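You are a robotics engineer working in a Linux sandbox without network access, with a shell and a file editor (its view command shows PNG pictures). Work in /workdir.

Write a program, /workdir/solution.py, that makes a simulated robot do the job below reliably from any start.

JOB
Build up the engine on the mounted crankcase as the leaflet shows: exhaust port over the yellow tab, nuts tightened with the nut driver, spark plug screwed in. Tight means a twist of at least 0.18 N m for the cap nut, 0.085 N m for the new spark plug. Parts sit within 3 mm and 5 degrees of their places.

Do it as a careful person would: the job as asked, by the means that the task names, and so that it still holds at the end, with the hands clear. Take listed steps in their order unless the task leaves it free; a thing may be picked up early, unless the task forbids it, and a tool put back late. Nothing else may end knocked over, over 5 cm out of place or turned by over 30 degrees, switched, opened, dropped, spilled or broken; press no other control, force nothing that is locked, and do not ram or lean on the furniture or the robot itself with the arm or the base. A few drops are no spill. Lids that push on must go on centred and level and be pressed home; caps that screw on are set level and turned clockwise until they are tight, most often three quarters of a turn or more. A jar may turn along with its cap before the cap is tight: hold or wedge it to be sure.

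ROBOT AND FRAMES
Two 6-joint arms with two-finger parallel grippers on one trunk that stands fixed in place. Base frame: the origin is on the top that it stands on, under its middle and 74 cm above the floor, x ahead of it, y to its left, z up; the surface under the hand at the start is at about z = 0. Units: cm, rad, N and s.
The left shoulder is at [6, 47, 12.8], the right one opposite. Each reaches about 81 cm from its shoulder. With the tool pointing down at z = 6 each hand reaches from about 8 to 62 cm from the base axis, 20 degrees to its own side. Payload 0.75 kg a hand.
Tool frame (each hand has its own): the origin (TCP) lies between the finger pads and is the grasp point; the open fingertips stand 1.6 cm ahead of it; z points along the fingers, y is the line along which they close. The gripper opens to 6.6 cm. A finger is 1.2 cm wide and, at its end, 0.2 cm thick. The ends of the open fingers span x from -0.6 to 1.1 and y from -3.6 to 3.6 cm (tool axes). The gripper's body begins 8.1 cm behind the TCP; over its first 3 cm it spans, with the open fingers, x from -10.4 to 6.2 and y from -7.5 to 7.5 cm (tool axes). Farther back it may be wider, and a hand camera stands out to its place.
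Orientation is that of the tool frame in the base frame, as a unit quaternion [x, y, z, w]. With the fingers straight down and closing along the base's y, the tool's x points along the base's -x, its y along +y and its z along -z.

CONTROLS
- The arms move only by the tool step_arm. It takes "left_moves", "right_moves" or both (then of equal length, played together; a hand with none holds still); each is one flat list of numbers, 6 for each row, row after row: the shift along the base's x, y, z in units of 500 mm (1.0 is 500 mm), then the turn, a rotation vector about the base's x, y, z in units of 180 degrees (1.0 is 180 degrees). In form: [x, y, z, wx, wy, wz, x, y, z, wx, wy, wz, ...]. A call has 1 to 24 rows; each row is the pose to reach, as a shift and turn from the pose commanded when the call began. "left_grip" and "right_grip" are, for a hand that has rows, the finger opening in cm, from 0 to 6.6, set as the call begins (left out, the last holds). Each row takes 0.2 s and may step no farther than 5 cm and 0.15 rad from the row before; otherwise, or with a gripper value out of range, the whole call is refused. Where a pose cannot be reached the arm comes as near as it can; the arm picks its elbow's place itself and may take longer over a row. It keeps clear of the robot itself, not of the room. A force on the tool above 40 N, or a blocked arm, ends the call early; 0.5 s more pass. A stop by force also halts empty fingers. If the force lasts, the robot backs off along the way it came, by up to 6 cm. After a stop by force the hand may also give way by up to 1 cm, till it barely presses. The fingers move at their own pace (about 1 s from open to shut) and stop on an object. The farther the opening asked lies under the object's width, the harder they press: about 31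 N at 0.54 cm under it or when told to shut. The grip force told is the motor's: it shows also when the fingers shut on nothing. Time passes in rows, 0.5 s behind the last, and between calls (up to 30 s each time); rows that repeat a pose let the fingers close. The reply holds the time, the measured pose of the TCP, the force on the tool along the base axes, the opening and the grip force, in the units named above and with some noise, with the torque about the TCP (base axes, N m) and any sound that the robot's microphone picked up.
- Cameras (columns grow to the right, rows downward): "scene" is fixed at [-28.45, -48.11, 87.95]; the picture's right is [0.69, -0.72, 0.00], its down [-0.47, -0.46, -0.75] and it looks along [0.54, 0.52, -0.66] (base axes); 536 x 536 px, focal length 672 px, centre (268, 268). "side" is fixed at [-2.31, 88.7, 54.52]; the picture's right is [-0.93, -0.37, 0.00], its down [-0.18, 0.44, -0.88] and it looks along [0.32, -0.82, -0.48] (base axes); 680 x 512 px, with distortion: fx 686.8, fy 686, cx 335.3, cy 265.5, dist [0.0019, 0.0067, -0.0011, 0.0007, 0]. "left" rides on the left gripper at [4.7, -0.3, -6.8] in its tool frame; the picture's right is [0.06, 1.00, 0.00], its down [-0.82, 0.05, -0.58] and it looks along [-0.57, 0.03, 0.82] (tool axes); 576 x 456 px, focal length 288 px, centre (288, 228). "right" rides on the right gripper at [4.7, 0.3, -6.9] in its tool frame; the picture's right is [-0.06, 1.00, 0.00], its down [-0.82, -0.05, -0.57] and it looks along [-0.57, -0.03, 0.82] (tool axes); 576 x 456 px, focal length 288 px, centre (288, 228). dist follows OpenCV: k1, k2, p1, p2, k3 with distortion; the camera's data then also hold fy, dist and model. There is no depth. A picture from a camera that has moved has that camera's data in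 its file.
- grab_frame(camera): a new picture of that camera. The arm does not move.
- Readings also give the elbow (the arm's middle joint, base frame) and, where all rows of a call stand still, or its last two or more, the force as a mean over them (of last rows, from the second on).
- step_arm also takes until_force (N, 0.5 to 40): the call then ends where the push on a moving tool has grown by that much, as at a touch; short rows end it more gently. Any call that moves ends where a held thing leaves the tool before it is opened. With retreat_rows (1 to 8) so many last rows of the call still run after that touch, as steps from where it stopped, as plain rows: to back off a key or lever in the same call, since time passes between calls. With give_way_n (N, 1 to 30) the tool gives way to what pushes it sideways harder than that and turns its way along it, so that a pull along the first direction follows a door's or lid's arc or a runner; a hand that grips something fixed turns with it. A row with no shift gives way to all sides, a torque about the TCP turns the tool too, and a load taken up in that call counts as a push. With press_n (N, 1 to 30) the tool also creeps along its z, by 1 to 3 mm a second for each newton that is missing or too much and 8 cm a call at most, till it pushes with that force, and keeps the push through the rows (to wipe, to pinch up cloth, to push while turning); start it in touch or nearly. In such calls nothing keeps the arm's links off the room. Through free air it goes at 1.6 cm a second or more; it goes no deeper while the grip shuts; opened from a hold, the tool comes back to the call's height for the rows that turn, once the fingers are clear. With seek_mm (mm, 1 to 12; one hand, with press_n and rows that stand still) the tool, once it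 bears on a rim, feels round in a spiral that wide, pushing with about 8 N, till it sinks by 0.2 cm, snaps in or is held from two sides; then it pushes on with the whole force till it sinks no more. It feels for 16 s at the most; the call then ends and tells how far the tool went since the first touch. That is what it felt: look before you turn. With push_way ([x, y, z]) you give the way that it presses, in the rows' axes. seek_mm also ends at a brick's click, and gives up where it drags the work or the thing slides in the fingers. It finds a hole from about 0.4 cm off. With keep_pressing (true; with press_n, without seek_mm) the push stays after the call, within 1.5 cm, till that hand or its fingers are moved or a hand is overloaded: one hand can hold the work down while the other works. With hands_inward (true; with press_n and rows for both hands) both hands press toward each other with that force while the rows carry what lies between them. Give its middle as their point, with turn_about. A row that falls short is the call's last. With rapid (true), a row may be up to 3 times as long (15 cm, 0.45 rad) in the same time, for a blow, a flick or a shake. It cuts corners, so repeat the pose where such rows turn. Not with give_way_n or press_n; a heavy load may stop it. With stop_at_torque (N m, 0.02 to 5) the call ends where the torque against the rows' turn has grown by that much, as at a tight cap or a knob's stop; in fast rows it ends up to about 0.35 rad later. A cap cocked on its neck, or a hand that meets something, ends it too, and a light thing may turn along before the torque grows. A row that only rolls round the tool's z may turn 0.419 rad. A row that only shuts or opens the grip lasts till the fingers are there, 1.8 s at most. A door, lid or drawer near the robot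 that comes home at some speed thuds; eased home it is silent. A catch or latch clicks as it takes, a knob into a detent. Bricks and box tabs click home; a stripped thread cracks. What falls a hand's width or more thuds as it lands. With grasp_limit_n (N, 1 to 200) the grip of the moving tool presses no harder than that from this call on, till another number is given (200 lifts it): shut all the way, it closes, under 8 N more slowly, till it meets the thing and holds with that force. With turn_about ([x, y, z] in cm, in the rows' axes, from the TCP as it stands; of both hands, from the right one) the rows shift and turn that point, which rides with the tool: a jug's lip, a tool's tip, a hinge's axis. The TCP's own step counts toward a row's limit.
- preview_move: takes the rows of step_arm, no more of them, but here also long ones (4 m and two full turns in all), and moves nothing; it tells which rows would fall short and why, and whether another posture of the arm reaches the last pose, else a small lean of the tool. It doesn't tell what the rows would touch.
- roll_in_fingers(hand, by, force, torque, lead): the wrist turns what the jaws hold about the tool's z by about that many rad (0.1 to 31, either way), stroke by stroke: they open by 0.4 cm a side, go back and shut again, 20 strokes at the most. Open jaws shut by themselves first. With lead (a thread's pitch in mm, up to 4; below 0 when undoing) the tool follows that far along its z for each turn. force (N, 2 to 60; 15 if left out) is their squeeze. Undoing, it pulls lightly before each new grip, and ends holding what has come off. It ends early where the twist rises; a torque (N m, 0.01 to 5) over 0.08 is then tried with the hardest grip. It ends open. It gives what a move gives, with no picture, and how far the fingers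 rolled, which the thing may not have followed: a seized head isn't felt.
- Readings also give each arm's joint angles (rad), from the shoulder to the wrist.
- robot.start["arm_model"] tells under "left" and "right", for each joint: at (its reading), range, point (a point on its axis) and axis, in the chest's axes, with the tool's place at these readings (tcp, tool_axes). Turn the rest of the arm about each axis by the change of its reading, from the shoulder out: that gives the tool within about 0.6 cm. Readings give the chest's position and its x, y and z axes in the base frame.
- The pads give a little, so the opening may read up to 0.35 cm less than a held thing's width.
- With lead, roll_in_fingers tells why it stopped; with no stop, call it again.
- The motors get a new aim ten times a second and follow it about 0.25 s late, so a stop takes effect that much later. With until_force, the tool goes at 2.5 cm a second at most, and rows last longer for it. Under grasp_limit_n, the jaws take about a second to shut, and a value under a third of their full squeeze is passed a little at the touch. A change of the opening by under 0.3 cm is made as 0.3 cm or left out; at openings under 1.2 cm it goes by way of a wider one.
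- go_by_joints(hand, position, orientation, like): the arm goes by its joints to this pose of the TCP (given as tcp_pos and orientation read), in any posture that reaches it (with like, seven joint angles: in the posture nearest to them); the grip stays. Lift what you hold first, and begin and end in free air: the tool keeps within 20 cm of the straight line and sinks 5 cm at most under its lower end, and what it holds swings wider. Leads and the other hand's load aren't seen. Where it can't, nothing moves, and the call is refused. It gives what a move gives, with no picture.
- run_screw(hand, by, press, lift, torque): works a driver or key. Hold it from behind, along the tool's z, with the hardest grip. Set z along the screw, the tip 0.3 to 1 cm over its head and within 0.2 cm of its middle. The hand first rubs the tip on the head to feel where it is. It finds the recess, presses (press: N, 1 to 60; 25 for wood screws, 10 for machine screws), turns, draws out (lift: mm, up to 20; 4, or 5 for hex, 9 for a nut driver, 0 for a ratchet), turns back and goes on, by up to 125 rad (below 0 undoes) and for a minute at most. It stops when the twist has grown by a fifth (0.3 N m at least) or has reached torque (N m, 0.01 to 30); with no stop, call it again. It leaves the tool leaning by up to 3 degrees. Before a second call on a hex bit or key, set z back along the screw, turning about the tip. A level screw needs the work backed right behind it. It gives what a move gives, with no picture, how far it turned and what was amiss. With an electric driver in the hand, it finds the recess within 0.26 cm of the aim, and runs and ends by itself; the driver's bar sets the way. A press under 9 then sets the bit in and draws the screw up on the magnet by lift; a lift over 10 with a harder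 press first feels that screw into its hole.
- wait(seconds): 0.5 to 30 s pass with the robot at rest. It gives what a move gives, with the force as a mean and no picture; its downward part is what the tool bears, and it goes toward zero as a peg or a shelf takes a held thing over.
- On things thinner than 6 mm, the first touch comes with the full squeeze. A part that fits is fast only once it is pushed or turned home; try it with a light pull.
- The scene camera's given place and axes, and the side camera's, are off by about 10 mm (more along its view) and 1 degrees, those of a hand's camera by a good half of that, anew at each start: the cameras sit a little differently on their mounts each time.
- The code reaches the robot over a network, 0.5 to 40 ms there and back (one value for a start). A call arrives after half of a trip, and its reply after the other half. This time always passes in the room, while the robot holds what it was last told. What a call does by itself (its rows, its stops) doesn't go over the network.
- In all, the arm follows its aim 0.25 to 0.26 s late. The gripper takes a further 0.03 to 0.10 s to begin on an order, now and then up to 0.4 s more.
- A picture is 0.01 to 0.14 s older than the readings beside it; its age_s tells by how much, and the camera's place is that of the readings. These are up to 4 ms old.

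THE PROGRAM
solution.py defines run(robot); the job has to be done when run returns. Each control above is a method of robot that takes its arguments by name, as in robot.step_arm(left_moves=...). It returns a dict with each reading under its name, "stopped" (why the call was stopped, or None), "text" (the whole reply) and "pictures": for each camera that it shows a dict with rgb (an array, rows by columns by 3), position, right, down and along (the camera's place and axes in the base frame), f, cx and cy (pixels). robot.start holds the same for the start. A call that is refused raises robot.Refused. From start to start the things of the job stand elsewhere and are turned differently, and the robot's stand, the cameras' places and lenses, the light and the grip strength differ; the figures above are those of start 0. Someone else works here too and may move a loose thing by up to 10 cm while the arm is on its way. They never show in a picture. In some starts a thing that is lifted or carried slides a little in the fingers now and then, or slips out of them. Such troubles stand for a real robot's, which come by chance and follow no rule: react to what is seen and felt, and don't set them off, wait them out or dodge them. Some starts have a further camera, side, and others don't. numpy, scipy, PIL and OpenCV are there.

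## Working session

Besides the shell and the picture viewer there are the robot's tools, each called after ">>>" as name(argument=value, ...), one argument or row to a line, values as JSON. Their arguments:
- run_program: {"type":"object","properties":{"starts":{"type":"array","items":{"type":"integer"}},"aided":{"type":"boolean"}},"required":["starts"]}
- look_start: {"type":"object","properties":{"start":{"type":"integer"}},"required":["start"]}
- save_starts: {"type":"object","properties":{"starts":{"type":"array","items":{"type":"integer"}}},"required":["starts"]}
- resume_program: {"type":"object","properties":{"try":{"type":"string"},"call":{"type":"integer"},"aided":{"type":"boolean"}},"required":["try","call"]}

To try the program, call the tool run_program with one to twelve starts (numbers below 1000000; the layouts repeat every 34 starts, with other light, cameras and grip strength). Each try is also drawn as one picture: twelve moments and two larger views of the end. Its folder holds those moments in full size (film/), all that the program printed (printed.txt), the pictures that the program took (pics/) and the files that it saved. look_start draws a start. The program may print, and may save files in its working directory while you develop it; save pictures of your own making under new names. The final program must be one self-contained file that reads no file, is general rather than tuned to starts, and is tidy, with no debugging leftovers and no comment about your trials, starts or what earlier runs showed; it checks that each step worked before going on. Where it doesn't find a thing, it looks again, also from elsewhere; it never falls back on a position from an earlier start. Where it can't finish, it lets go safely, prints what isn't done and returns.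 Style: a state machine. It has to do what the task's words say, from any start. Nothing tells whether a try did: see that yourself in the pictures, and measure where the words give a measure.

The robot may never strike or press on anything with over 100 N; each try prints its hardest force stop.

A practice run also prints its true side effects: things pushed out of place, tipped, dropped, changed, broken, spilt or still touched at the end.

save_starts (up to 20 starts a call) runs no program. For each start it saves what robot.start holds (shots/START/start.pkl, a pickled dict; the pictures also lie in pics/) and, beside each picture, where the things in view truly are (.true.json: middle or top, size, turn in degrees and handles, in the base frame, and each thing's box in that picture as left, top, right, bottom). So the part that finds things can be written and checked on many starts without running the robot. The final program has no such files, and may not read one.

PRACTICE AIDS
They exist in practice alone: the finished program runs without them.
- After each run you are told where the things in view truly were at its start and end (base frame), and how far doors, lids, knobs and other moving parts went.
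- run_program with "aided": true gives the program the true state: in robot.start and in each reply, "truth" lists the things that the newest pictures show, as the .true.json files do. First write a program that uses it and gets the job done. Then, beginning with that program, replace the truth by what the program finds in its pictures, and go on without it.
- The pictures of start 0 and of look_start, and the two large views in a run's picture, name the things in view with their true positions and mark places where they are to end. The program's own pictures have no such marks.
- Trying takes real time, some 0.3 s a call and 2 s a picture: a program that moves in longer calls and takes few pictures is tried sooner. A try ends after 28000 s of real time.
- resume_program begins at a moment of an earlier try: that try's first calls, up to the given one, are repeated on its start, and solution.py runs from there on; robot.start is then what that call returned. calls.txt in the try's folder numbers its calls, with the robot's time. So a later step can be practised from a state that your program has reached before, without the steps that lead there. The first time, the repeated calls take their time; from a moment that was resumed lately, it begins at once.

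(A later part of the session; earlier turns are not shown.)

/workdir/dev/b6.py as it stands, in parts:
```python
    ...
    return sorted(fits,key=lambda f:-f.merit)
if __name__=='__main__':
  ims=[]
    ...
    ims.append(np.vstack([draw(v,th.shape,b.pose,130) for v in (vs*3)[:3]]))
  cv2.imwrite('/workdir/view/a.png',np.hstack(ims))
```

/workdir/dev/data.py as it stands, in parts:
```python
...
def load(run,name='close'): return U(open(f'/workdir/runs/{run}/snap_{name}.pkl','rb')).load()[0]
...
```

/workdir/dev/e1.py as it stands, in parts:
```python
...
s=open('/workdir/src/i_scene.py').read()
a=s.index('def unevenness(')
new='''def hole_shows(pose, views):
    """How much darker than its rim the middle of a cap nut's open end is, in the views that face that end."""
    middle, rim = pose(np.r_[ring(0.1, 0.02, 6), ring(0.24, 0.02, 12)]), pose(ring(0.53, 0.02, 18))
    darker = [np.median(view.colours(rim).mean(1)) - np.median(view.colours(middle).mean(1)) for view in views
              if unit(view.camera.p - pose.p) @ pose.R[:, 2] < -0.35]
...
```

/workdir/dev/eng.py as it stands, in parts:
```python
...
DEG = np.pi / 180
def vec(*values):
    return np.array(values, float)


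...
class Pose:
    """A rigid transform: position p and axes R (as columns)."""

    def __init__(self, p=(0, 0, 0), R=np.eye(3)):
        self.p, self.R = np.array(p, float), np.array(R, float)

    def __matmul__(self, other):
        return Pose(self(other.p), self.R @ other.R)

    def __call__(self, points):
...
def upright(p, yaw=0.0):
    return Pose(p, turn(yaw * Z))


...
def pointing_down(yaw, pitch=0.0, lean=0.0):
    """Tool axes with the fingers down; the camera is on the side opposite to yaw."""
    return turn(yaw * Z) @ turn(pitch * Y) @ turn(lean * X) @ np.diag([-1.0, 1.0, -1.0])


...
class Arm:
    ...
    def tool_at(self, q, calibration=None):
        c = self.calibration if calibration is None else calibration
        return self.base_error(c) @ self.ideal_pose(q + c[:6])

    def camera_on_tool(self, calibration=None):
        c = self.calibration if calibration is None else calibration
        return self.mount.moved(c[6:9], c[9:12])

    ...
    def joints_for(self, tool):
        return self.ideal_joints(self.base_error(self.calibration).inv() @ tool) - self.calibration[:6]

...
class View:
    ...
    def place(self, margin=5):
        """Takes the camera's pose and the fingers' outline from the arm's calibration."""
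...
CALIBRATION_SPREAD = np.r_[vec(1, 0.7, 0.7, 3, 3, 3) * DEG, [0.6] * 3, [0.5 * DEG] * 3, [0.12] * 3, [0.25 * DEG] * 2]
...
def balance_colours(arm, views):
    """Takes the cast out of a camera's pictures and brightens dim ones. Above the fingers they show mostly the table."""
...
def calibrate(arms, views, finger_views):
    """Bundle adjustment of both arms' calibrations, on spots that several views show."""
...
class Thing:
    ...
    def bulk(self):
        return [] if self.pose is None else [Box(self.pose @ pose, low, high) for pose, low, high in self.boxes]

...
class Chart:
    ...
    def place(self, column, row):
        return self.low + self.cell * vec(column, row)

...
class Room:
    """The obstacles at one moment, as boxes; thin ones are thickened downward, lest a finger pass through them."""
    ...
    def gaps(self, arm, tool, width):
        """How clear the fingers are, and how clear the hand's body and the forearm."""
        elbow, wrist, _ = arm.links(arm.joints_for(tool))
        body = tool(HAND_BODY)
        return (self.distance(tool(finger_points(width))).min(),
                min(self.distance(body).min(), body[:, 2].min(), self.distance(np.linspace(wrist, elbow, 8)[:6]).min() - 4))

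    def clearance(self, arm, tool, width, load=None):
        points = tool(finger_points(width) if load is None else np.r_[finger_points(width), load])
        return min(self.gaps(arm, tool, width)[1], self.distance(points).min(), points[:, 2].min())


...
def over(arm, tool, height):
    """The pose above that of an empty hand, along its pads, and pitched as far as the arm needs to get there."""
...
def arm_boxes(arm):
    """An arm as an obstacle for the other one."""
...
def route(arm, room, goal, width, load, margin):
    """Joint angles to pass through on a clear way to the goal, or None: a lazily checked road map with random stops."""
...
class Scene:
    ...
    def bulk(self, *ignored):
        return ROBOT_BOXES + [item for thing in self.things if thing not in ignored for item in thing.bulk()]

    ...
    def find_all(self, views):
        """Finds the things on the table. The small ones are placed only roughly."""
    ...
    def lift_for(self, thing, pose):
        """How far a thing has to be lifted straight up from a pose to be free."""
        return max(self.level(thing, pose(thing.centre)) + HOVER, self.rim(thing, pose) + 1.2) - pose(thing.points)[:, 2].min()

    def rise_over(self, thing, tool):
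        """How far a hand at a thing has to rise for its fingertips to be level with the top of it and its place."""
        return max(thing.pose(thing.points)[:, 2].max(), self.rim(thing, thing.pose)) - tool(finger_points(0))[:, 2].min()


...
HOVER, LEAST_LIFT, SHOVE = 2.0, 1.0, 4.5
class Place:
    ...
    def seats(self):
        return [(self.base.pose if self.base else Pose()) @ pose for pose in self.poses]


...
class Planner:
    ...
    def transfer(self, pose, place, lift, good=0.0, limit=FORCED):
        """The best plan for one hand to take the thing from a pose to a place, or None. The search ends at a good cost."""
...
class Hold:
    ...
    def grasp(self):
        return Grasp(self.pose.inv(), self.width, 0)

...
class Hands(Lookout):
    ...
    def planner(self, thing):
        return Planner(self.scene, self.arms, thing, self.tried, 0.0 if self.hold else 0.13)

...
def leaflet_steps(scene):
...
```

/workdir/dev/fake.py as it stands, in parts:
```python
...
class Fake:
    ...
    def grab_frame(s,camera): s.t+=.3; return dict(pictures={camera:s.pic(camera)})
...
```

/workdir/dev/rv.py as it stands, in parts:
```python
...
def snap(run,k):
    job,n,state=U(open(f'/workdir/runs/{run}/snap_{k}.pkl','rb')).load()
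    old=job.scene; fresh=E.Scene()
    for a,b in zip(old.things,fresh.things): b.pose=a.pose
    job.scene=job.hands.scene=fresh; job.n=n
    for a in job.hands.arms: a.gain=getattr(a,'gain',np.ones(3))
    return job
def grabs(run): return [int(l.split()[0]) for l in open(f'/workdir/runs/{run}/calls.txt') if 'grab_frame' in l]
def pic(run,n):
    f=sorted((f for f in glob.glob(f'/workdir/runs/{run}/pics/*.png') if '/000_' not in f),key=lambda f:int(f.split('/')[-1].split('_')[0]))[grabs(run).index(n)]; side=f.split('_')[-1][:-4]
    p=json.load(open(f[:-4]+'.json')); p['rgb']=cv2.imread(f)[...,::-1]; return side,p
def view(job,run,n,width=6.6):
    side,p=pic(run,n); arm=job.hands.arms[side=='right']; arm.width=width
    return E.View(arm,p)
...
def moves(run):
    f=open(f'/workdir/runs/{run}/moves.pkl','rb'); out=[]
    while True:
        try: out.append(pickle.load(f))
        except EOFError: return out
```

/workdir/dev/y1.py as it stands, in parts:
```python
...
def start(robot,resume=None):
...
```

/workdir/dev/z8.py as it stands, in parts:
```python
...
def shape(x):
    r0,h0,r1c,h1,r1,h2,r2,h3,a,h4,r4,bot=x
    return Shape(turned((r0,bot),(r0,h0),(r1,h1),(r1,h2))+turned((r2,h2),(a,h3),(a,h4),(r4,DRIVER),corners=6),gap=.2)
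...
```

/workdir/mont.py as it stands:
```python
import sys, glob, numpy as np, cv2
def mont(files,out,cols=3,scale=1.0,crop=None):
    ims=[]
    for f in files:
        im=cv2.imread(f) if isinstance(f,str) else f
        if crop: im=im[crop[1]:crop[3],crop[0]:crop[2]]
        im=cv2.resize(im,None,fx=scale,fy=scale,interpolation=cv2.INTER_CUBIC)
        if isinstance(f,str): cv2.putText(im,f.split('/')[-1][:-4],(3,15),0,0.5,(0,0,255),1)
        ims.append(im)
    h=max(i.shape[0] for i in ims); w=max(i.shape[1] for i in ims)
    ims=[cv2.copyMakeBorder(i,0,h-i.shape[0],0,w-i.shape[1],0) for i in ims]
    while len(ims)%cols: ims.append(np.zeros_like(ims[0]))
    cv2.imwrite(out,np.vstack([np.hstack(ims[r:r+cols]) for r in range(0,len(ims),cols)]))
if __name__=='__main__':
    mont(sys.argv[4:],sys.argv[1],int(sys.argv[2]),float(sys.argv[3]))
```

```bash
cd /workdir; for f in runs/027*/log.txt runs/030*/log.txt runs/025*/log.txt; do grep -H -B3 "stopped on its way" $f | grep "  > \|TROUBLE\|route" | cut -c1-330 | sed 's/runs.//; s/.log.txt//'; done | head -60; sed -n 205,225p runs/034_start276/calls.txt; sed -n 243,272p runs/034_start276/calls.txt
```

```text
027_start212-[424 756s]   > step_arm {} | stopped in row 1 (left hand): the held thing left the tool; the commanded pose is now the measured one | heard: thud stops so far: 1, the hardest at 40 N stopped in row 1 (left hand): the held thing left the tool; the commanded pose is now the measured one
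027_start212:[424 756s] TROUBLE the left arm was stopped on its way
027_start220-[673 1290s]   > step_arm {} | stopped in row 1 (right hand): the held thing left the tool; the commanded pose is now the measured one | stopped in row 1 (right hand): the held thing left the tool; the commanded pose is now the measured one
027_start220:[673 1290s] TROUBLE the right arm was stopped on its way
027_start220-[692 1318s]   > step_arm {} | stopped in row 5 (right hand): the held thing left the tool; the commanded pose is now the measured one | stopped in row 5 (right hand): the held thing left the tool; the commanded pose is now the measured one
027_start220:[692 1318s] TROUBLE the right arm was stopped on its way
027_start223-[307 527s]   > step_arm {} | stopped in row 1 (right hand): the held thing left the tool; the commanded pose is now the measured one | stopped in row 1 (right hand): the held thing left the tool; the commanded pose is now the measured one
027_start223:[307 527s] TROUBLE the right arm was stopped on its way
027_start230-[129 256s]   > step_arm {} | stopped in row 13 (right hand): the held thing left the tool; the commanded pose is now the measured one | stopped in row 13 (right hand): the held thing left the tool; the commanded pose is now the measured one
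027_start230:[129 256s] TROUBLE the right hand was stopped on its way up
027_start232-[87 201s]   > step_arm {} | stopped in row 13 (left hand): the held thing left the tool; the commanded pose is now the measured one | heard: thud stopped in row 13 (left hand): the held thing left the tool; the commanded pose is now the measured one
027_start232:[87 201s] TROUBLE the left arm was stopped on its way
027_start232-[710 1422s]   > step_arm {} | stopped in row 1 (right hand): the held thing left the tool; the commanded pose is now the measured one | stopped in row 1 (right hand): the held thing left the tool; the commanded pose is now the measured one
027_start232:[710 1422s] TROUBLE the right arm was stopped on its way
030_start243-[173 335s]   > step_arm {} | stopped in row 19 (left hand): the held thing left the tool; the commanded pose is now the measured one | stopped in row 19 (left hand): the held thing left the tool; the commanded pose is now the measured one
030_start243:[173 335s] TROUBLE the left arm was stopped on its way
030_start243-[205 390s]   > step_arm {} | stopped in row 3 (left hand): the held thing left the tool; the commanded pose is now the measured one | stopped in row 3 (left hand): the held thing left the tool; the commanded pose is now the measured one
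030_start243:[205 390s] TROUBLE the left hand was stopped on its way up
030_start243-[225 426s]   > step_arm {} | stopped in row 3 (left hand): the held thing left the tool; the commanded pose is now the measured one | stopped in row 3 (left hand): the held thing left the tool; the commanded pose is now the measured one
030_start243:[225 426s] TROUBLE the left hand was stopped on its way up
030_start243-[245 459s]   > step_arm {} | stopped in row 14 (left hand): the held thing left the tool; the commanded pose is now the measured one | heard: thud stopped in row 14 (left hand): the held thing left the tool; the commanded pose is now the measured one
030_start243:[245 459s] TROUBLE the left arm was stopped on its way
030_start252-[871 1934s]   > step_arm {} | stopped in row 8 (right hand): the held thing left the tool; the commanded pose is now the measured one | stopped in row 8 (right hand): the held thing left the tool; the commanded pose is now the measured one
030_start252:[871 1934s] TROUBLE the right arm was stopped on its way
025_start174-[218 396s]   > step_arm {} | stopped in row 5 (right hand): the held thing left the tool; the commanded pose is now the measured one | stopped in row 5 (right hand): the held thing left the tool; the commanded pose is now the measured one
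025_start174:[218 396s] TROUBLE the right hand was stopped on its way up
025_start179-[124 251s]   > step_arm {} | stopped in row 5 (left hand): the held thing left the tool; the commanded pose is now the measured one | stopped in row 5 (left hand): the held thing left the tool; the commanded pose is now the measured one
025_start179:[124 251s] TROUBLE the left arm was stopped on its way
025_start195-[396 658s]   > step_arm {} | stopped in row 6 (right hand): the held thing left the tool; the commanded pose is now the measured one | stopped in row 6 (right hand): the held thing left the tool; the commanded pose is now the measured one
025_start195:[396 658s] TROUBLE the right arm was stopped on its way
025_start197-[666 1373s]   > step_arm {} | stopped in row 10 (right hand): the held thing left the tool; the commanded pose is now the measured one | heard: thud stopped in row 10 (right hand): the held thing left the tool; the commanded pose is now the measured one
025_start197:[666 1373s] TROUBLE the right arm was stopped on its way
025_start200-[268 460s]   > step_arm {} | stopped in row 4 (right hand): the held thing left the tool; the commanded pose is now the measured one | stopped in row 4 (right hand): the held thing left the tool; the commanded pose is now the measured one
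025_start200:[268 460s] TROUBLE the right hand was stopped on its way up
205 384.0 s grab_frame
206 387.1 s step_arm
207 391.6 s step_arm
208 392.4 s step_arm
209 392.4 s grab_frame
210 393.4 s step_arm
211 394.4 s step_arm
212 395.3 s step_arm
213 396.2 s step_arm
214 397.2 s step_arm
215 398.1 s step_arm
216 398.8 s step_arm
217 400.1 s step_arm
218 401.1 s step_arm
219 403.4 s step_arm
220 404.3 s step_arm
221 405.1 s go_by_joints
222 406.8 s step_arm
223 408.1 s step_arm
224 408.2 s grab_frame
225 412.4 s step_arm
243 441.3 s step_arm
244 442.3 s step_arm
245 443.2 s step_arm
246 444.1 s step_arm
247 445.1 s step_arm
248 446.4 s step_arm
249 447.5 s step_arm
250 449.9 s step_arm
251 450.8 s step_arm
252 451.9 s step_arm
253 452.7 s go_by_joints
254 454.4 s step_arm
255 456.0 s step_arm
256 456.0 s grab_frame
257 461.0 s step_arm
258 462.9 s step_arm
259 462.9 s grab_frame
260 465.2 s step_arm
261 468.7 s step_arm
262 468.7 s grab_frame
263 480.8 s step_arm
264 484.8 s step_arm
265 490.9 s step_arm
266 491.6 s step_arm
267 492.3 s go_by_joints
268 496.9 s step_arm
269 499.5 s step_arm
270 500.3 s go_by_joints
271 501.0 s go_by_joints
272 505.8 s step_arm
```

```bash
cd /workdir/dev; sed -n 272,300p ../runs/034_start276/calls.txt | tr '\n' ';'; echo; sed -n 262,300p ../runs/034_start278/calls.txt | tr '\n' ';'; python3 - <<'E'
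from rv import *
run='034_start276'; G=[g for g in grabs(run) if 255<g<300]; print(G)
ims=[]
for n in G[:8]:
    side,p=pic(run,n); print(n,side,np.array(p['position']),np.array(p['along']))
    im=np.ascontiguousarray(p['rgb'][...,::-1]); cv2.putText(im,'%d %s'%(n,side),(5,20),0,.7,(0,255,255),2); ims.append(cv2.resize(im,(432,342)))
ims+=[ims[0]*0]*(8-len(ims))
cv2.imwrite('/workdir/view/a.png',np.vstack([np.hstack(ims[:4]),np.hstack(ims[4:])]))
E
```

```text
272 505.8 s step_arm;273 510.1 s step_arm;274 511.4 s step_arm;275 511.5 s grab_frame;276 513.3 s step_arm;277 516.6 s step_arm;278 516.6 s grab_frame;279 527.9 s step_arm;280 531.9 s step_arm;281 547.0 s step_arm;282 551.5 s step_arm;283 552.9 s step_arm;284 557.4 s step_arm;285 558.5 s step_arm;286 558.5 s grab_frame;287 559.7 s step_arm;288 561.1 s step_arm;289 562.8 s step_arm;290 563.9 s step_arm;291 563.9 s grab_frame;292 567.7 s step_arm;293 570.7 s step_arm;294 570.7 s grab_frame;295 571.7 s step_arm;296 572.7 s step_arm;297 573.6 s step_arm;298 574.5 s step_arm;299 575.3 s step_arm;300 576.2 s step_arm;
262 516.2 s step_arm;263 517.7 s step_arm;264 519.6 s step_arm;265 519.6 s grab_frame;266 521.6 s step_arm;267 523.6 s step_arm;268 523.6 s grab_frame;269 528.5 s step_arm;270 533.3 s step_arm;271 536.6 s step_arm;272 536.6 s grab_frame;273 538.1 s step_arm;274 538.8 s step_arm;275 540.0 s step_arm;276 541.1 s step_arm;277 541.8 s step_arm;278 543.5 s step_arm;279 544.7 s step_arm;280 544.7 s grab_frame;281 550.1 s step_arm;282 550.9 s go_by_joints;283 551.6 s go_by_joints;284 551.6 s grab_frame;285 557.2 s step_arm;286 557.9 s step_arm;287 557.9 s grab_frame;288 559.5 s step_arm;289 560.4 s step_arm;290 561.4 s step_arm;291 562.3 s step_arm;292 563.0 s step_arm;293 564.0 s step_arm;294 564.9 s step_arm;295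 566.4 s step_arm;296 566.4 s grab_frame;297 567.8 s step_arm;298 569.5 s step_arm;299 571.3 s step_arm;300 571.3 s grab_frame;[256, 259, 262, 275, 278, 286, 291, 294]
256 left [23.86  3.09 30.11] [ 0.12  0.07 -0.99]
259 left [ 7.87 13.76 12.91] [ 0.07 -0.88 -0.47]
262 left [ 2.95  2.04 16.38] [ 0.61  0.02 -0.79]
275 left [ 8.38 10.78 15.05] [ 0.08 -0.75 -0.65]
278 left [ 3.15  2.19 16.32] [ 0.61  0.02 -0.79]
286 right [16.65  4.75 10.95] [-0.76 -0.26 -0.6 ]
291 right [16.5   4.8   9.65] [-0.76 -0.26 -0.59]
294 right [25.12 -1.61 27.22] [-0.53  0.57 -0.63]
```

View /workdir/view/a.png

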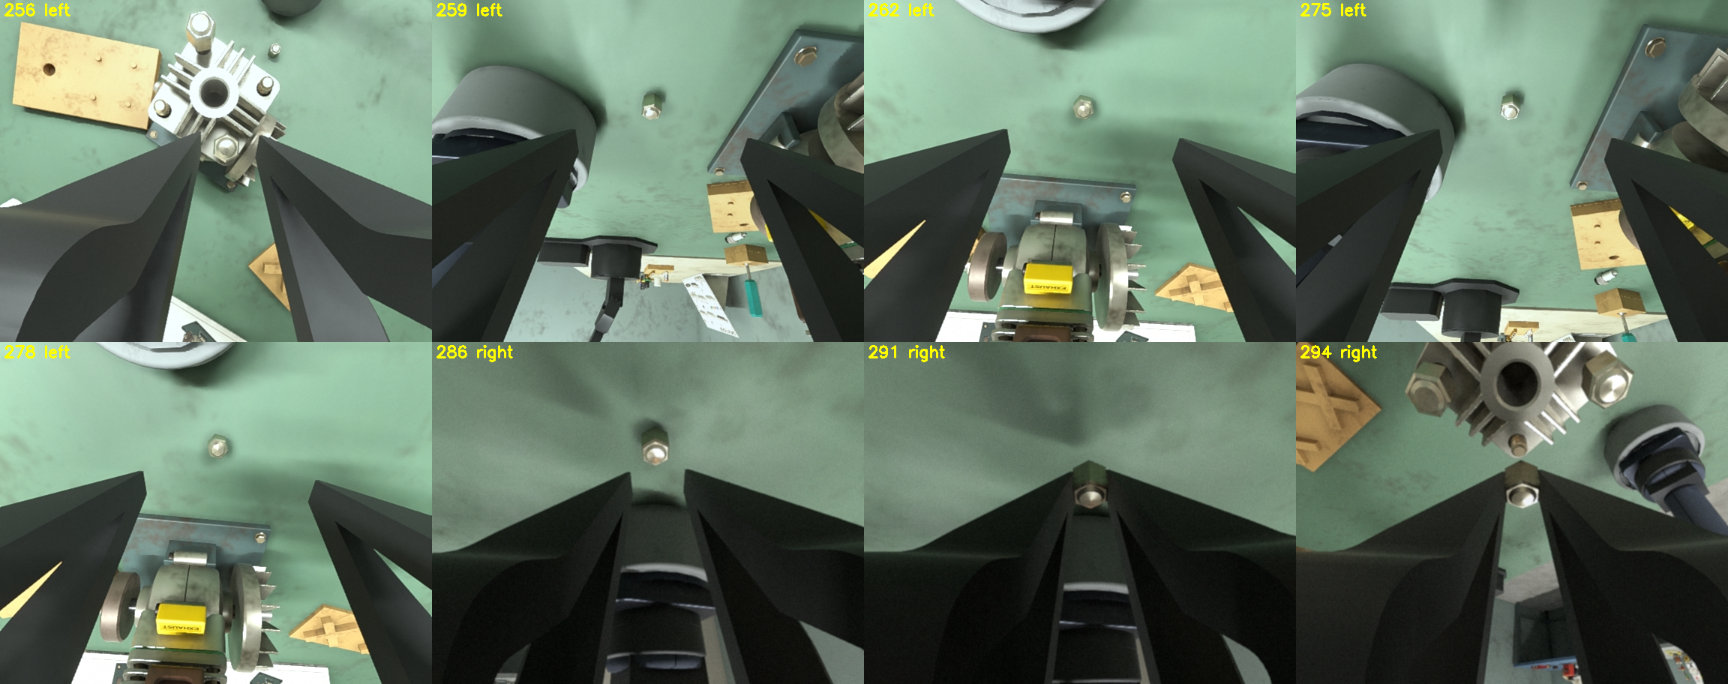

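```bash
cd /workdir; cmp solution.py dev/solution_034.py && cat > solution.py <<'E'
def run(robot):
    print({k: v for k, v in robot.start.items() if k not in ("pictures", "arm_model", "truth", "text")})
    print(robot.start["text"])
    for camera in ("scene", "side", "right", "left"):
        try:
            robot.grab_frame(camera=camera)
        except robot.Refused as e:
            print(e)
E
```

```text
(no output)
```

>>> resume_program(
  try="034_start276",
  call=269,
)

```text
start 276: the program ran to its end; ended at 500 s after 4 calls; force stops 1, the hardest at 52 N; side effects: barrel is still touched; picture: runs/035_start276/film.png
truly, at the start (base frame, cm): green base gasket middle [35.0, 30.5, 1.6], turned -105.0 degrees; finned cylinder barrel middle [15.6, 29.7, 2.7], turned -70.0 degrees; copper head gasket middle [32.5, 21.3, 1.6], turned -105.0 degrees; cylinder head middle [38.1, 10.6, 1.3], turned 74.0 degrees; cap nut middle [30.6, 0.2, 0.7], turned 29.0 degrees; cap nut middle [26.4, -0.6, 1.5], turned 142.0 degrees; cap nut middle [9.3, 3.3, 0.7], turned 83.0 degrees; cap nut middle [29.9, -15.0, 2.3], turned -23.0 degrees; new spark plug middle [30.5, -29.1, 1.0], turned 166.0 degrees; peg board middle [25.4, -14.8, 1.0], turned -68.0 degrees; gasket rest middle [33.8, 25.9, 0.8], turned -105.0 degrees; engine leaflet middle [54.4, 5.3, 13.3], turned -91.0 degrees; teal nut driver middle [39.4, -43.0, 8.5], turned -112.0 degrees
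truly, at the end (base frame, cm): green base gasket middle [22.0, 2.0, 9.9], turned 90.0 degrees; finned cylinder barrel middle [21.4, 2.0, 12.6], turned -91.0 degrees; copper head gasket middle [22.0, 2.0, 15.4], turned -1.0 degrees; cylinder head middle [22.0, 2.0, 16.8], turned 179.0 degrees; cap nut middle [24.1, 4.2, 18.1], turned 30.0 degrees; cap nut middle [26.4, -0.6, 1.5], turned 142.0 degrees; cap nut middle [9.3, 3.3, 0.7], turned 83.0 degrees; cap nut middle [19.9, -0.1, 18.1], turned 75.0 degrees; new spark plug middle [30.5, -29.1, 1.0], turned 166.0 degrees; peg board middle [25.4, -14.8, 1.0], turned -68.0 degrees; engine leaflet middle [54.4, 5.3, 13.3], turned -91.0 degrees; gasket rest middle [33.8, 25.9, 0.8], turned -105.0 degrees; teal nut driver middle [39.4, -43.0, 8.5], turned -112.0 degrees; nut driver stand middle [39.4, -43.0, 2.0], turned -112.0 degrees
{'stopped': 'stopped in row 11 (right hand): the force on the tool passed its limit at 52 N (the readings are from after the stop); the commanded pose is now the measured one', 'time': 499.5, 'left_tcp_pos': [30.72, 50.0, 32.21], 'left_orientation': [0.009, 0.999, 0.024, 0.02], 'left_wrist_force': [-0.8, 0.0, -1.4], 'left_moment': [-0.07, -0.21, -0.03], 'left_width': 6.61, 'left_finger_force': 0.0, 'left_joint angles': [-0.086, -0.347, 0.0, 1.609, -0.045, 1.834, -0.117], 'left_elbow': [1.4, 46.59, 42.99], 'right_tcp_pos': [25.25, -3.41, 9.65], 'right_orientation': [0.871, -0.485, -0.072, -0.032], 'right_wrist_force': [5.6, 10.8, -0.9], 'right_moment': [0.25, -0.04, -0.07], 'right_width': 2.12, 'right_finger_force': 0.0, 'right_joint angles': [1.096, 0.41, 0.0, 1.449, 0.15, 1.215, -1.079], 'right_elbow': [13.99, -31.51, 37.9], "right joints allow a turn about the tool's z of": [4.014, -1.92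], 'chest position': [-0.01, 0.0, 12.81], 'chest axes': [[1.0, 0.0001, 0.0], [-0.0001, 1.0, 0.0], [0.0, 0.0, 1.0]], 'stops so far': '1, the hardest at 52 N', 'stopped in row 11 (right hand)': 'the force on the tool passed its limit at 52 N (the readings are from after the stop); the commanded pose is now the measured one'}
time: 499.5
left_tcp_pos: [30.72, 50.0, 32.21]
left_orientation: [0.009, 0.999, 0.024, 0.02]
left_wrist_force: [-0.8, 0.0, -1.4]
left_moment: [-0.07, -0.21, -0.03]
left_width: 6.61
left_finger_force: 0.0
left_joint angles: [-0.086, -0.347, 0.0, 1.609, -0.045, 1.834, -0.117]
left_elbow: [1.4, 46.59, 42.99]
right_tcp_pos: [25.25, -3.41, 9.65]
right_orientation: [0.871, -0.485, -0.072, -0.032]
right_wrist_force: [5.6, 10.8, -0.9]
right_moment: [0.25, -0.04, -0.07]
right_width: 2.12
right_finger_force: 0.0
right_joint angles: [1.096, 0.41, 0.0, 1.449, 0.15, 1.215, -1.079]
right_elbow: [13.99, -31.51, 37.9]
right joints allow a turn about the tool's z of: [4.014, -1.92]
chest position: [-0.01, 0.0, 12.81]
chest axes: [[1.0, 0.0001, 0.0], [-0.0001, 1.0, 0.0], [0.0, 0.0, 1.0]]
stops so far: 1, the hardest at 52 N
stopped in row 11 (right hand): the force on the tool passed its limit at 52 N (the readings are from after the stop); the commanded pose is now the measured one
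```

```bash
cd /workdir; cp solution.py dev/probe.py; cp dev/solution_034.py solution.py; ls runs | tail -2; ls runs/035*/pics | tail
```

```text
034_start304
035_start276
306_scene.json
306_scene.png
307_side.json
307_side.png
308_right.json
308_right.png
309_left.json
309_left.png
```

```bash
cd /workdir; python3 - <<'E'
import cv2,numpy as np
ims=[cv2.imread('runs/035_start276/pics/%s.png'%n) for n in ('306_scene','307_side','308_right')]
ims=[cv2.resize(i,(int(i.shape[1]*620/i.shape[0]),620),interpolation=cv2.INTER_CUBIC) for i in ims]
cv2.imwrite('view/a.png',np.hstack(ims))
E
cat runs/035_start276/pics/308_right.json
```

```text
{"position": [28.21, -8.39, 15.65], "right": [-0.8782, -0.4778, 0.0233], "down": [-0.3303, 0.6409, 0.693], "along": [-0.3459, 0.6009, -0.7206], "f": 288.0, "cx": 288.0, "cy": 228.0, "age_s": 0.02}
```

View /workdir/view/a.png

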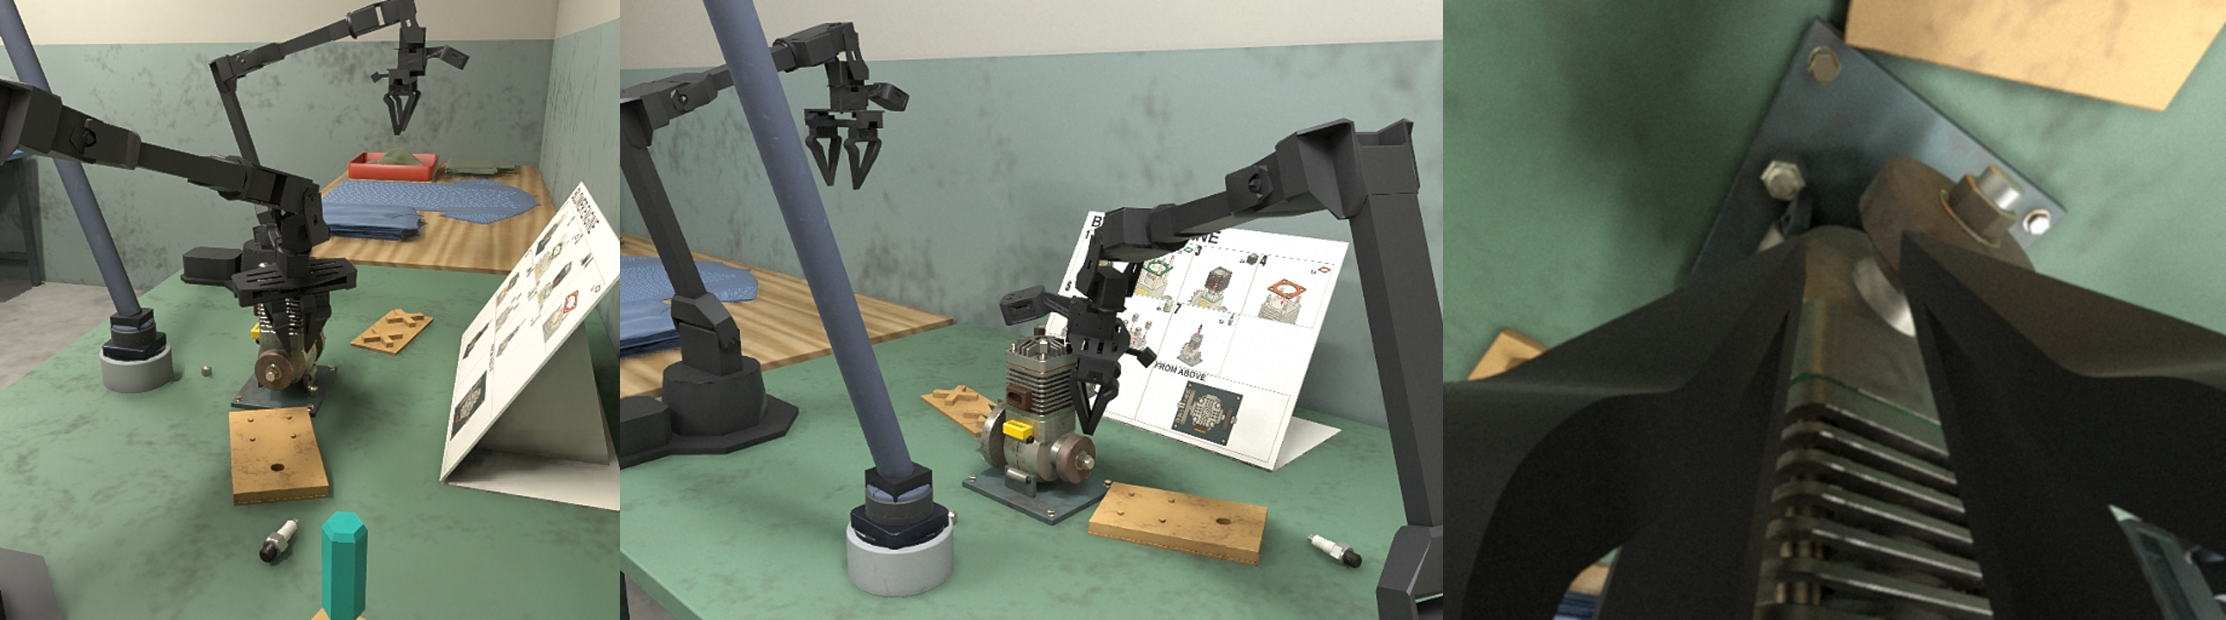

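```bash
cd /workdir/dev; grep -h "route" ../runs/02[4-9]*/log.txt ../runs/030*/log.txt | awk '{print $4}' | sort | uniq -c; cat > c1.py <<'E'
from rv import *
run='034_start276'; G=grabs(run); print(G[:30])
job=snap('030_start243',0); H=job.hands; sc=job.scene
for a in H.arms: a.calibration=np.zeros(17); a.gain=np.ones(3); a.bias=np.zeros(3); a.learn_bias=lambda v:None
views=[];fv=[]
first=[n for n in G if n<75]
for k,n in enumerate(first):
    side,p=pic(run,n); own=[m for m in first[:k] if pic(run,m)[0]==side]
    finger=len(own)==1
    v=view(job,run,n,2.0 if finger else 6.6); (fv if finger else views).append(v)
for a in H.arms: balance_colours(a,[v for v in views+fv if v.arm is a][:9])
for a in H.arms:
    for v in views[16:]+views[:16]:
        pass
calibrate(H.arms,views[:26],fv)
for a in H.arms: print(a.calibration[:6]/DEG,a.calibration[6:])
for t in sc.things: t.pose=None
sc.find_all(views[:16])
for t in sc.things: print(t.name,t.pose and t.pose.p,t.pose and round(t.pose.yaw/DEG))
for a in H.arms: del a.learn_bias
pickle.dump(([a.calibration for a in H.arms],[t.pose and (t.pose.p,t.pose.R) for t in sc.things]),open('c276.pkl','wb'))
E
OMP_NUM_THREADS=1 python3 c1.py
```

```text
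      1 0.5
      1 1.2
[6, 8, 11, 13, 15, 17, 19, 21, 23, 27, 29, 32, 34, 36, 38, 40, 42, 44, 48, 50, 52, 55, 58, 62, 64, 66, 69, 72, 75, 77]
[-1.83 -0.69  0.68  2.24  2.27  0.23] [-0.18 -0.43  0.59  0.01  0.01  0.01  0.03  0.14 -0.55 -0.01  0.  ]
[ 2.04  0.42 -0.34 -2.08 -2.48 -1.69] [-0.4  -0.49  0.65 -0.    0.   -0.01 -0.03 -0.14  0.13 -0.01 -0.01]
crankcase [22.05  2.21 -0.11] 1
peg board [ 25.74 -14.53   0.  ] -66
gasket rest [33.22 26.26 -0.07] -104
driver stand [ 40.38 -42.47   0.13] 160
leaflet [54.38  6.17  0.1 ] -90
base gasket [34.4  30.94  1.37] 76
head gasket [32.07 21.62  1.4 ] 76
barrel [15.52 29.93 -0.08] 21
head [37.88 11.13 -0.05] 75
nut driver [ 40.39 -42.46   1.79] 9
spark plug [ 30.6  -31.51   1.04] 167
cap nut 1 [ 30.36 -14.68   1.6 ] 0
cap nut 2 [30.64  0.44  0.  ] 0
cap nut 3 [9.22 3.1  0.  ] 0
cap nut 4 [26.44 -0.4   0.8 ] 0
```

```bash
cd /workdir/dev; cat > c2.py <<'E'
from rv import *
job=snap('030_start243',0); H=job.hands; sc=job.scene
C,P=pickle.load(open('c276.pkl','rb'))
for a,c in zip(H.arms,C): a.calibration=c
for t,p in zip(sc.things,P): t.pose=p and Pose(*p)
sc.crankcase.pose=upright((22,2.05,0),0.01)
steps=leaflet_steps(sc)
for s in steps[:6]: s.thing.pose=s.place.seats()[0]
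L,R=H.arms
def put(a,pose): a.q=a.joints_for(pose)
for a in H.arms: put(a,Pose((30,-50*a.sign,32),pointing_down(0)))
nut=sc.nuts[2]; nut.pose=upright((9.3,3.3,0),83*DEG)
room=Room(sc.bulk()+arm_boxes(L))
qs=vec(1.096,0.41,1.449,0.15,1.215,-1.079)
if __name__=='__main__':
  print('at stop',R.tool_at(qs).p,room.clearance(R,R.tool_at(qs),2.2),room.gaps(R,R.tool_at(qs),2.2))
  pl=H.planner(nut); plan=pl.transfer(nut.pose,steps[6].place,max(sc.lift_for(nut,nut.pose),1))
  print(plan.arm.side,plan.cost); tool=nut.pose@plan.grasp.tool; goal=over(R,tool,sc.rise_over(nut,tool)+HOVER)
  print('goal',goal.p,goal.R[:,2],(goal@R.camera_on_tool()).p,R.joints_for(goal),room.clearance(R,goal,2.2))
  for margin in (2.5,1.8,1.2,.8,.5):
    t=time.time(); way=route(R,room,goal,6.6,None,margin); print(margin,way and len(way),time.time()-t)
    if way:
        q0=R.q
        for q in way:
            print('  to',R.tool_at(q).p,q,[round(float(room.clearance(R,R.tool_at(q0+(q-q0)*s),2.2)),1) for s in np.linspace(0,1,25)]); q0=q
E
OMP_NUM_THREADS=1 python3 c2.py
```

```text
at stop [24.77 -2.28  9.4 ] -0.02534649638220987 (np.float64(-0.02534649638220987), np.float64(0.6211110280529776))
right 2.5827417501174743
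goal [9.3  3.3  5.22] [-0.21  0.16 -0.97] [14.03 -0.   10.09] [ 1.38  0.51  1.44  0.31  1.11 -1.17] 1.568445336166547
2.5 3 0.696373462677002
  to [13.64  0.03 25.5 ] [ 1.27  0.35  1.02  0.29  1.71 -1.13] [18.1, 17.2, 16.6, 15.9, 15.4, 15.1, 14.9, 15.0, 15.5, 16.3, 17.5, 19.0, 20.7, 22.6, 22.9, 20.6, 18.2, 15.8, 13.6, 11.3, 9.3, 7.3, 6.2, 5.7, 6.6]
  to [ 9.3   3.3  15.22] [ 1.38  0.42  1.25  0.28  1.39 -1.09] [6.6, 6.5, 6.3, 6.2, 6.1, 6.1, 6.0, 6.0, 5.9, 5.9, 5.8, 5.7, 5.5, 5.3, 5.2, 5.1, 4.9, 4.7, 4.3, 4.0, 3.8, 3.5, 3.4, 3.2, 3.2]
  to [9.3  3.3  5.22] [ 1.38  0.51  1.44  0.31  1.11 -1.17] [3.2, 3.0, 2.9, 2.9, 2.7, 2.7, 2.6, 2.5, 2.4, 2.4, 2.4, 2.4, 2.3, 2.3, 2.2, 2.0, 1.8, 1.7, 1.7, 1.7, 1.7, 1.7, 1.6, 1.6, 1.6]
1.8 3 0.7711739540100098
  to [13.64  0.03 25.5 ] [ 1.27  0.35  1.02  0.29  1.71 -1.13] [18.1, 17.2, 16.6, 15.9, 15.4, 15.1, 14.9, 15.0, 15.5, 16.3, 17.5, 19.0, 20.7, 22.6, 22.9, 20.6, 18.2, 15.8, 13.6, 11.3, 9.3, 7.3, 6.2, 5.7, 6.6]
  to [ 9.3   3.3  11.22] [ 1.38  0.44  1.34  0.29  1.28 -1.12] [6.6, 6.3, 6.1, 5.9, 5.8, 5.7, 5.6, 5.4, 5.2, 5.0, 4.7, 4.4, 4.2, 3.8, 3.5, 3.0, 2.5, 2.2, 1.9, 1.9, 2.0, 2.1, 2.1, 2.2, 2.4]
  to [9.3  3.3  5.22] [ 1.38  0.51  1.44  0.31  1.11 -1.17] [2.4, 2.4, 2.4, 2.3, 2.2, 2.2, 2.2, 2.1, 2.0, 2.0, 1.9, 1.9, 1.8, 1.7, 1.7, 1.6, 1.6, 1.6, 1.6, 1.6, 1.6, 1.6, 1.6, 1.6, 1.6]
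1.2 2 0.6573762893676758
  to [ 9.3   3.3  20.22] [ 1.37  0.42  1.09  0.28  1.55 -1.06] [18.1, 17.0, 16.1, 15.3, 14.6, 14.1, 13.9, 14.1, 14.8, 15.9, 17.4, 19.2, 21.3, 21.9, 19.1, 16.4, 13.7, 10.9, 8.3, 5.6, 3.3, 1.9, 2.7, 5.1, 7.0]
  to [9.3  3.3  5.22] [ 1.38  0.51  1.44  0.31  1.11 -1.17] [7.0, 6.4, 5.9, 5.3, 4.8, 4.3, 3.8, 3.4, 3.1, 2.9, 2.8, 2.6, 2.5, 2.4, 2.4, 2.4, 2.3, 2.2, 1.8, 1.6, 1.6, 1.6, 1.6, 1.7, 1.6]
0.8 2 0.7124953269958496
  to [13.64  0.03 25.5 ] [ 1.27  0.35  1.02  0.29  1.71 -1.13] [18.1, 17.2, 16.6, 15.9, 15.4, 15.1, 14.9, 15.0, 15.5, 16.3, 17.5, 19.0, 20.7, 22.6, 22.9, 20.6, 18.2, 15.8, 13.6, 11.3, 9.3, 7.3, 6.2, 5.7, 6.6]
  to [9.3  3.3  5.22] [ 1.38  0.51  1.44  0.31  1.11 -1.17] [6.6, 6.2, 5.8, 5.6, 5.4, 5.1, 4.7, 4.4, 3.8, 3.5, 3.0, 2.3, 1.5, 0.9, 0.9, 0.8, 0.8, 1.0, 1.2, 1.3, 1.2, 1.3, 1.4, 1.5, 1.6]
0.5 2 0.8822689056396484
  to [13.64  0.03 25.5 ] [ 1.27  0.35  1.02  0.29  1.71 -1.13] [18.1, 17.2, 16.6, 15.9, 15.4, 15.1, 14.9, 15.0, 15.5, 16.3, 17.5, 19.0, 20.7, 22.6, 22.9, 20.6, 18.2, 15.8, 13.6, 11.3, 9.3, 7.3, 6.2, 5.7, 6.6]
  to [9.3  3.3  5.22] [ 1.38  0.51  1.44  0.31  1.11 -1.17] [6.6, 6.2, 5.8, 5.6, 5.4, 5.1, 4.7, 4.4, 3.8, 3.5, 3.0, 2.3, 1.5, 0.9, 0.9, 0.8, 0.8, 1.0, 1.2, 1.3, 1.2, 1.3, 1.4, 1.5, 1.6]
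```

```bash
cd /workdir/dev; cat > c3.py <<'E'
from rv import *
for d in sorted(glob.glob('/workdir/runs/02[4-9]*')+glob.glob('/workdir/runs/03[0-3]*')):
    run=d.split('/')[-1]
    try: M=moves(run)
    except Exception as e: continue
    for m in M:
        miss=(m['aims'][-1]-m['q'])/DEG
        if not m['stop'] and len(m['aims'])!=20 and abs(miss).max()>5 and 'press_n' not in m['opt'] and not m['opt'].get('rapid'):
            print(run,m['n'],m['side'],len(m['aims']),'miss',miss.round(0),'q',m['q'],'q0',m['q0'])
E
python3 c3.py | head -50; cat > c4.py <<'E'
from c2 import *
import collections
for k in range(6):
    rng=np.random.default_rng(k); nut.pose=upright(vec(9.3,3.3,0)+rng.normal(0,.15,3)*(1,1,0),(83+rng.normal(0,3))*DEG)
    R.calibration=C[1]+rng.normal(0,1,17)*CALIBRATION_SPREAD*.2
    pl=H.planner(nut); plan=pl.transfer(nut.pose,steps[6].place,max(sc.lift_for(nut,nut.pose),1))
    tool=nut.pose@plan.grasp.tool; goal=over(R,tool,sc.rise_over(nut,tool)+HOVER)
    print(plan.arm.side,plan.cost,'goal',R.joints_for(goal),room.clearance(R,goal,2.2),room.clearance(R,goal,6.6))
    for margin in (2.5,1.8,1.2,.8,.5):
        t=time.time(); way=route(R,room,goal,6.6,None,margin); print('  ',margin,way and np.array(way),round(time.time()-t,1))
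        if way: break
E
OMP_NUM_THREADS=1 timeout 100 python3 c4.py
```

```text
030_start1054 845 right 5 miss [-0.  2. -5.  1.  2.  0.] q [ 1.01  0.69  0.3   0.19  1.65 -0.28] q0 [ 1.01  0.59  0.58  0.19  1.48 -0.31]
031_start23 596 left 4 miss [ 0.  2. -6.  0.  3.  0.] q [ 1.03  0.63  0.31  0.04  1.95 -0.03] q0 [ 1.03  0.54  0.54  0.04  1.81 -0.03]
032_start15 139 right 26 miss [-62.  -8.   2.  55.  26. -19.] q [-0.5  -0.44  1.21  0.92  1.93  0.95] q0 [ 1.11  0.8   0.55 -0.11  1.89  2.45]
032_start15 220 right 26 miss [-62.  -9.   3.  55.  26. -18.] q [-0.5  -0.44  1.22  0.93  1.93  0.94] q0 [ 1.11  0.79  0.57 -0.11  1.88  2.45]
032_start33 333 right 52 miss [-24.  -8.   2. -18.   3.   4.] q [-1.8  -0.28  0.88 -2.55  2.2  -0.34] q0 [ 1.34  0.73  0.63 -0.24  1.87 -0.79]
033_start17 361 right 26 miss [ 0.  1.  1. -0. -1. -6.] q [ 1.01  0.4   1.01 -0.05  1.72 -0.45] q0 [ 1.    0.42  0.86 -0.07  1.86  2.57]
033_start17 364 right 4 miss [ 0.  1.  0. -0. -1. -7.] q [ 1.05  0.45  0.93 -0.14  1.81 -0.47] q0 [ 1.01  0.4   1.01 -0.05  1.72 -0.45]
033_start17 367 right 12 miss [-1. -1.  0. -1. -1.  6.] q [ 1.04  0.41  1.01 -0.09  1.73  0.73] q0 [ 1.05  0.45  0.93 -0.14  1.8  -0.47]
033_start3 143 left 4 miss [-5.  1.  1.  0.  1.  3.] q [ 1.42  0.71  1.07 -0.8   1.33  0.01] q0 [ 1.42  0.71  1.07 -0.8   1.33  0.01]
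033_start3 148 left 2 miss [-6. -2.  0. -1.  3.  6.] q [ 1.42  0.71  1.06 -0.78  1.34 -0.02] q0 [ 1.42  0.71  1.06 -0.78  1.33 -0.01]
033_start3 198 left 4 miss [-5.  0.  1.  0.  1.  3.] q [ 1.42  0.71  1.06 -0.79  1.33  0.  ] q0 [ 1.42  0.71  1.06 -0.79  1.33  0.  ]
033_start3 202 left 2 miss [-5. -1.  0. -1.  2.  5.] q [ 1.42  0.71  1.05 -0.78  1.34 -0.02] q0 [ 1.42  0.71  1.05 -0.78  1.34 -0.02]
033_start3 203 left 2 miss [-6. -2.  0. -1.  3.  7.] q [ 1.42  0.71  1.05 -0.78  1.34 -0.02] q0 [ 1.42  0.71  1.05 -0.78  1.34 -0.02]
right 2.542378072057006 goal [ 1.38  0.51  1.44  0.3   1.12 -1.16] 1.5872209530261943 1.0985065722424352
   2.5 [[ 1.27  0.35  1.01  0.28  1.72 -1.12]
 [ 1.38  0.42  1.24  0.27  1.4  -1.09]
 [ 1.38  0.51  1.44  0.3   1.12 -1.16]] 0.7
right 2.6180165214305826 goal [1.45 0.85 0.83 0.07 1.75 0.14] 0.8709656611836222 0.2284613268049891
   2.5 [[1.36 0.23 1.31 0.31 1.98 0.6 ]
 [1.45 0.89 0.66 0.07 1.88 0.14]
 [1.45 0.85 0.83 0.07 1.75 0.14]] 2.4
right 2.7295662356933272 goal [ 1.37  0.66  1.17  0.28  1.46 -2.02] 0.9073264064981955 0.9073264064981955
   2.5 [[ 1.52 -0.66  0.96  0.27  1.38 -1.8 ]
 [ 1.37  0.66  1.17  0.28  1.46 -2.02]] 8.7
left 2.5914763326585546 goal [ 1.37  0.49  1.48  0.31  1.11 -1.19] 0.8427717894887501 0.8427717894887501
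   2.5 [[ 1.26  0.32  1.06  0.29  1.7  -1.14]
 [ 1.37  0.4   1.12  0.28  1.54 -1.07]
 [ 1.37  0.49  1.48  0.31  1.11 -1.19]] 0.6
right 2.500222032085416 goal [ 1.38  0.51  1.44  0.31  1.14 -1.21] 1.5685427067198108 1.1119015007903865
   2.5 [[ 1.27  0.36  1.    0.29  1.74 -1.16]
 [ 1.38  0.42  1.24  0.28  1.42 -1.13]
 [ 1.38  0.51  1.44  0.31  1.14 -1.21]] 0.5
left 2.576968376311184 goal [ 1.37  0.51  1.45  0.32  1.11 -1.21] 1.6914042928348247 1.0329122325484228
   2.5 [[ 1.26  0.35  1.02  0.3   1.71 -1.16]
 [ 1.37  0.42  1.25  0.29  1.39 -1.13]
 [ 1.37  0.51  1.45  0.32  1.11 -1.21]] 0.6
```

```bash
cd /workdir; cp dev/probe.py solution.py
```

```text
(no output)
```

>>> resume_program(
  try="034_start276",
  call=266,
)

```text
start 276: the program ran to its end; ended at 492 s after 4 calls; force stops 0; side effects: none; picture: runs/036_start276/film.png
truly, at the start (base frame, cm): green base gasket middle [35.0, 30.5, 1.6], turned -105.0 degrees; finned cylinder barrel middle [15.6, 29.7, 2.7], turned -70.0 degrees; copper head gasket middle [32.5, 21.3, 1.6], turned -105.0 degrees; cylinder head middle [38.1, 10.6, 1.3], turned 74.0 degrees; cap nut middle [30.6, 0.2, 0.7], turned 29.0 degrees; cap nut middle [26.4, -0.6, 1.5], turned 142.0 degrees; cap nut middle [9.3, 3.3, 0.7], turned 83.0 degrees; cap nut middle [29.9, -15.0, 2.3], turned -23.0 degrees; new spark plug middle [30.5, -29.1, 1.0], turned 166.0 degrees; peg board middle [25.4, -14.8, 1.0], turned -68.0 degrees; gasket rest middle [33.8, 25.9, 0.8], turned -105.0 degrees; engine leaflet middle [54.4, 5.3, 13.3], turned -91.0 degrees; teal nut driver middle [39.4, -43.0, 8.5], turned -112.0 degrees
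truly, at the end (base frame, cm): green base gasket middle [22.0, 2.0, 9.9], turned 90.0 degrees; finned cylinder barrel middle [21.5, 2.0, 12.7], turned -90.0 degrees; copper head gasket middle [22.1, 1.9, 15.4], turned 0.0 degrees; cylinder head middle [22.1, 2.1, 16.8], turned -180.0 degrees; cap nut middle [24.1, 4.2, 18.1], turned 30.0 degrees; cap nut middle [26.4, -0.6, 1.5], turned 142.0 degrees; cap nut middle [9.3, 3.3, 0.7], turned 83.0 degrees; cap nut middle [19.9, -0.1, 18.1], turned 75.0 degrees; new spark plug middle [30.5, -29.1, 1.0], turned 166.0 degrees; gasket rest middle [33.8, 25.9, 0.8], turned -105.0 degrees
{'stopped': None, 'time': 491.6, 'left_tcp_pos': [30.82, 49.98, 32.22], 'left_orientation': [0.009, 0.999, 0.024, 0.021], 'left_wrist_force': [4.9, -0.7, 2.3], 'left_moment': [-0.01, -0.15, 0.03], 'left_width': 6.61, 'left_finger_force': 0.0, 'left_joint angles': [-0.084, -0.346, 0.0, 1.607, -0.045, 1.834, -0.117], 'left_elbow': [1.5, 46.59, 42.99], 'right_tcp_pos': [4.54, -66.1, 45.9], 'right_orientation': [0.411, 0.834, -0.281, -0.239], 'right_wrist_force': [1.3, -0.9, -3.8], 'right_moment': [-0.07, -0.01, 0.08], 'right_width': 2.25, 'right_finger_force': 0.1, 'right_joint angles': [-0.887, -0.412, 0.0, 1.351, -0.946, 2.19, -0.555], 'right_elbow': [1.79, -41.91, 42.7], 'right hand out of reach, approached as far as the arm can': 'row 1 (row 1: joint 5 at its end (1 is at the shoulder); short by 1.5 cm and 0.087 rad)', "right joints allow a turn about the tool's z of": [3.491, -2.443], 'chest position': [-0.0, -0.01, 12.81], 'chest axes': [[1.0, 0.0, 0.0], [0.0, 1.0, 0.0], [0.0, 0.0, 1.0]]}
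time: 491.6
left_tcp_pos: [30.82, 49.98, 32.22]
left_orientation: [0.009, 0.999, 0.024, 0.021]
left_wrist_force: [4.9, -0.7, 2.3]
left_moment: [-0.01, -0.15, 0.03]
left_width: 6.61
left_finger_force: 0.0
left_joint angles: [-0.084, -0.346, 0.0, 1.607, -0.045, 1.834, -0.117]
left_elbow: [1.5, 46.59, 42.99]
right_tcp_pos: [4.54, -66.1, 45.9]
right_orientation: [0.411, 0.834, -0.281, -0.239]
right_wrist_force: [1.3, -0.9, -3.8]
right_moment: [-0.07, -0.01, 0.08]
right_width: 2.25
right_finger_force: 0.1
right_joint angles: [-0.887, -0.412, 0.0, 1.351, -0.946, 2.19, -0.555]
right_elbow: [1.79, -41.91, 42.7]
right hand out of reach, approached as far as the arm can: row 1 (row 1: joint 5 at its end (1 is at the shoulder); short by 1.5 cm and 0.087 rad)
right joints allow a turn about the tool's z of: [3.491, -2.443]
chest position: [-0.0, -0.01, 12.81]
chest axes: [[1.0, 0.0, 0.0], [0.0, 1.0, 0.0], [0.0, 0.0, 1.0]]
```

```bash
cd /workdir; cp dev/solution_034.py solution.py; ls runs | tail -2; ls runs/036*/ runs/036*/pics | tail -20
```

```text
035_start276
036_start276
runs/036_start276/:
calls.txt
film
film.png
pics
printed.txt
solution.py

runs/036_start276/pics:
303_scene.json
303_scene.png
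304_side.json
304_side.png
305_right.json
305_right.png
306_left.json
306_left.png
```

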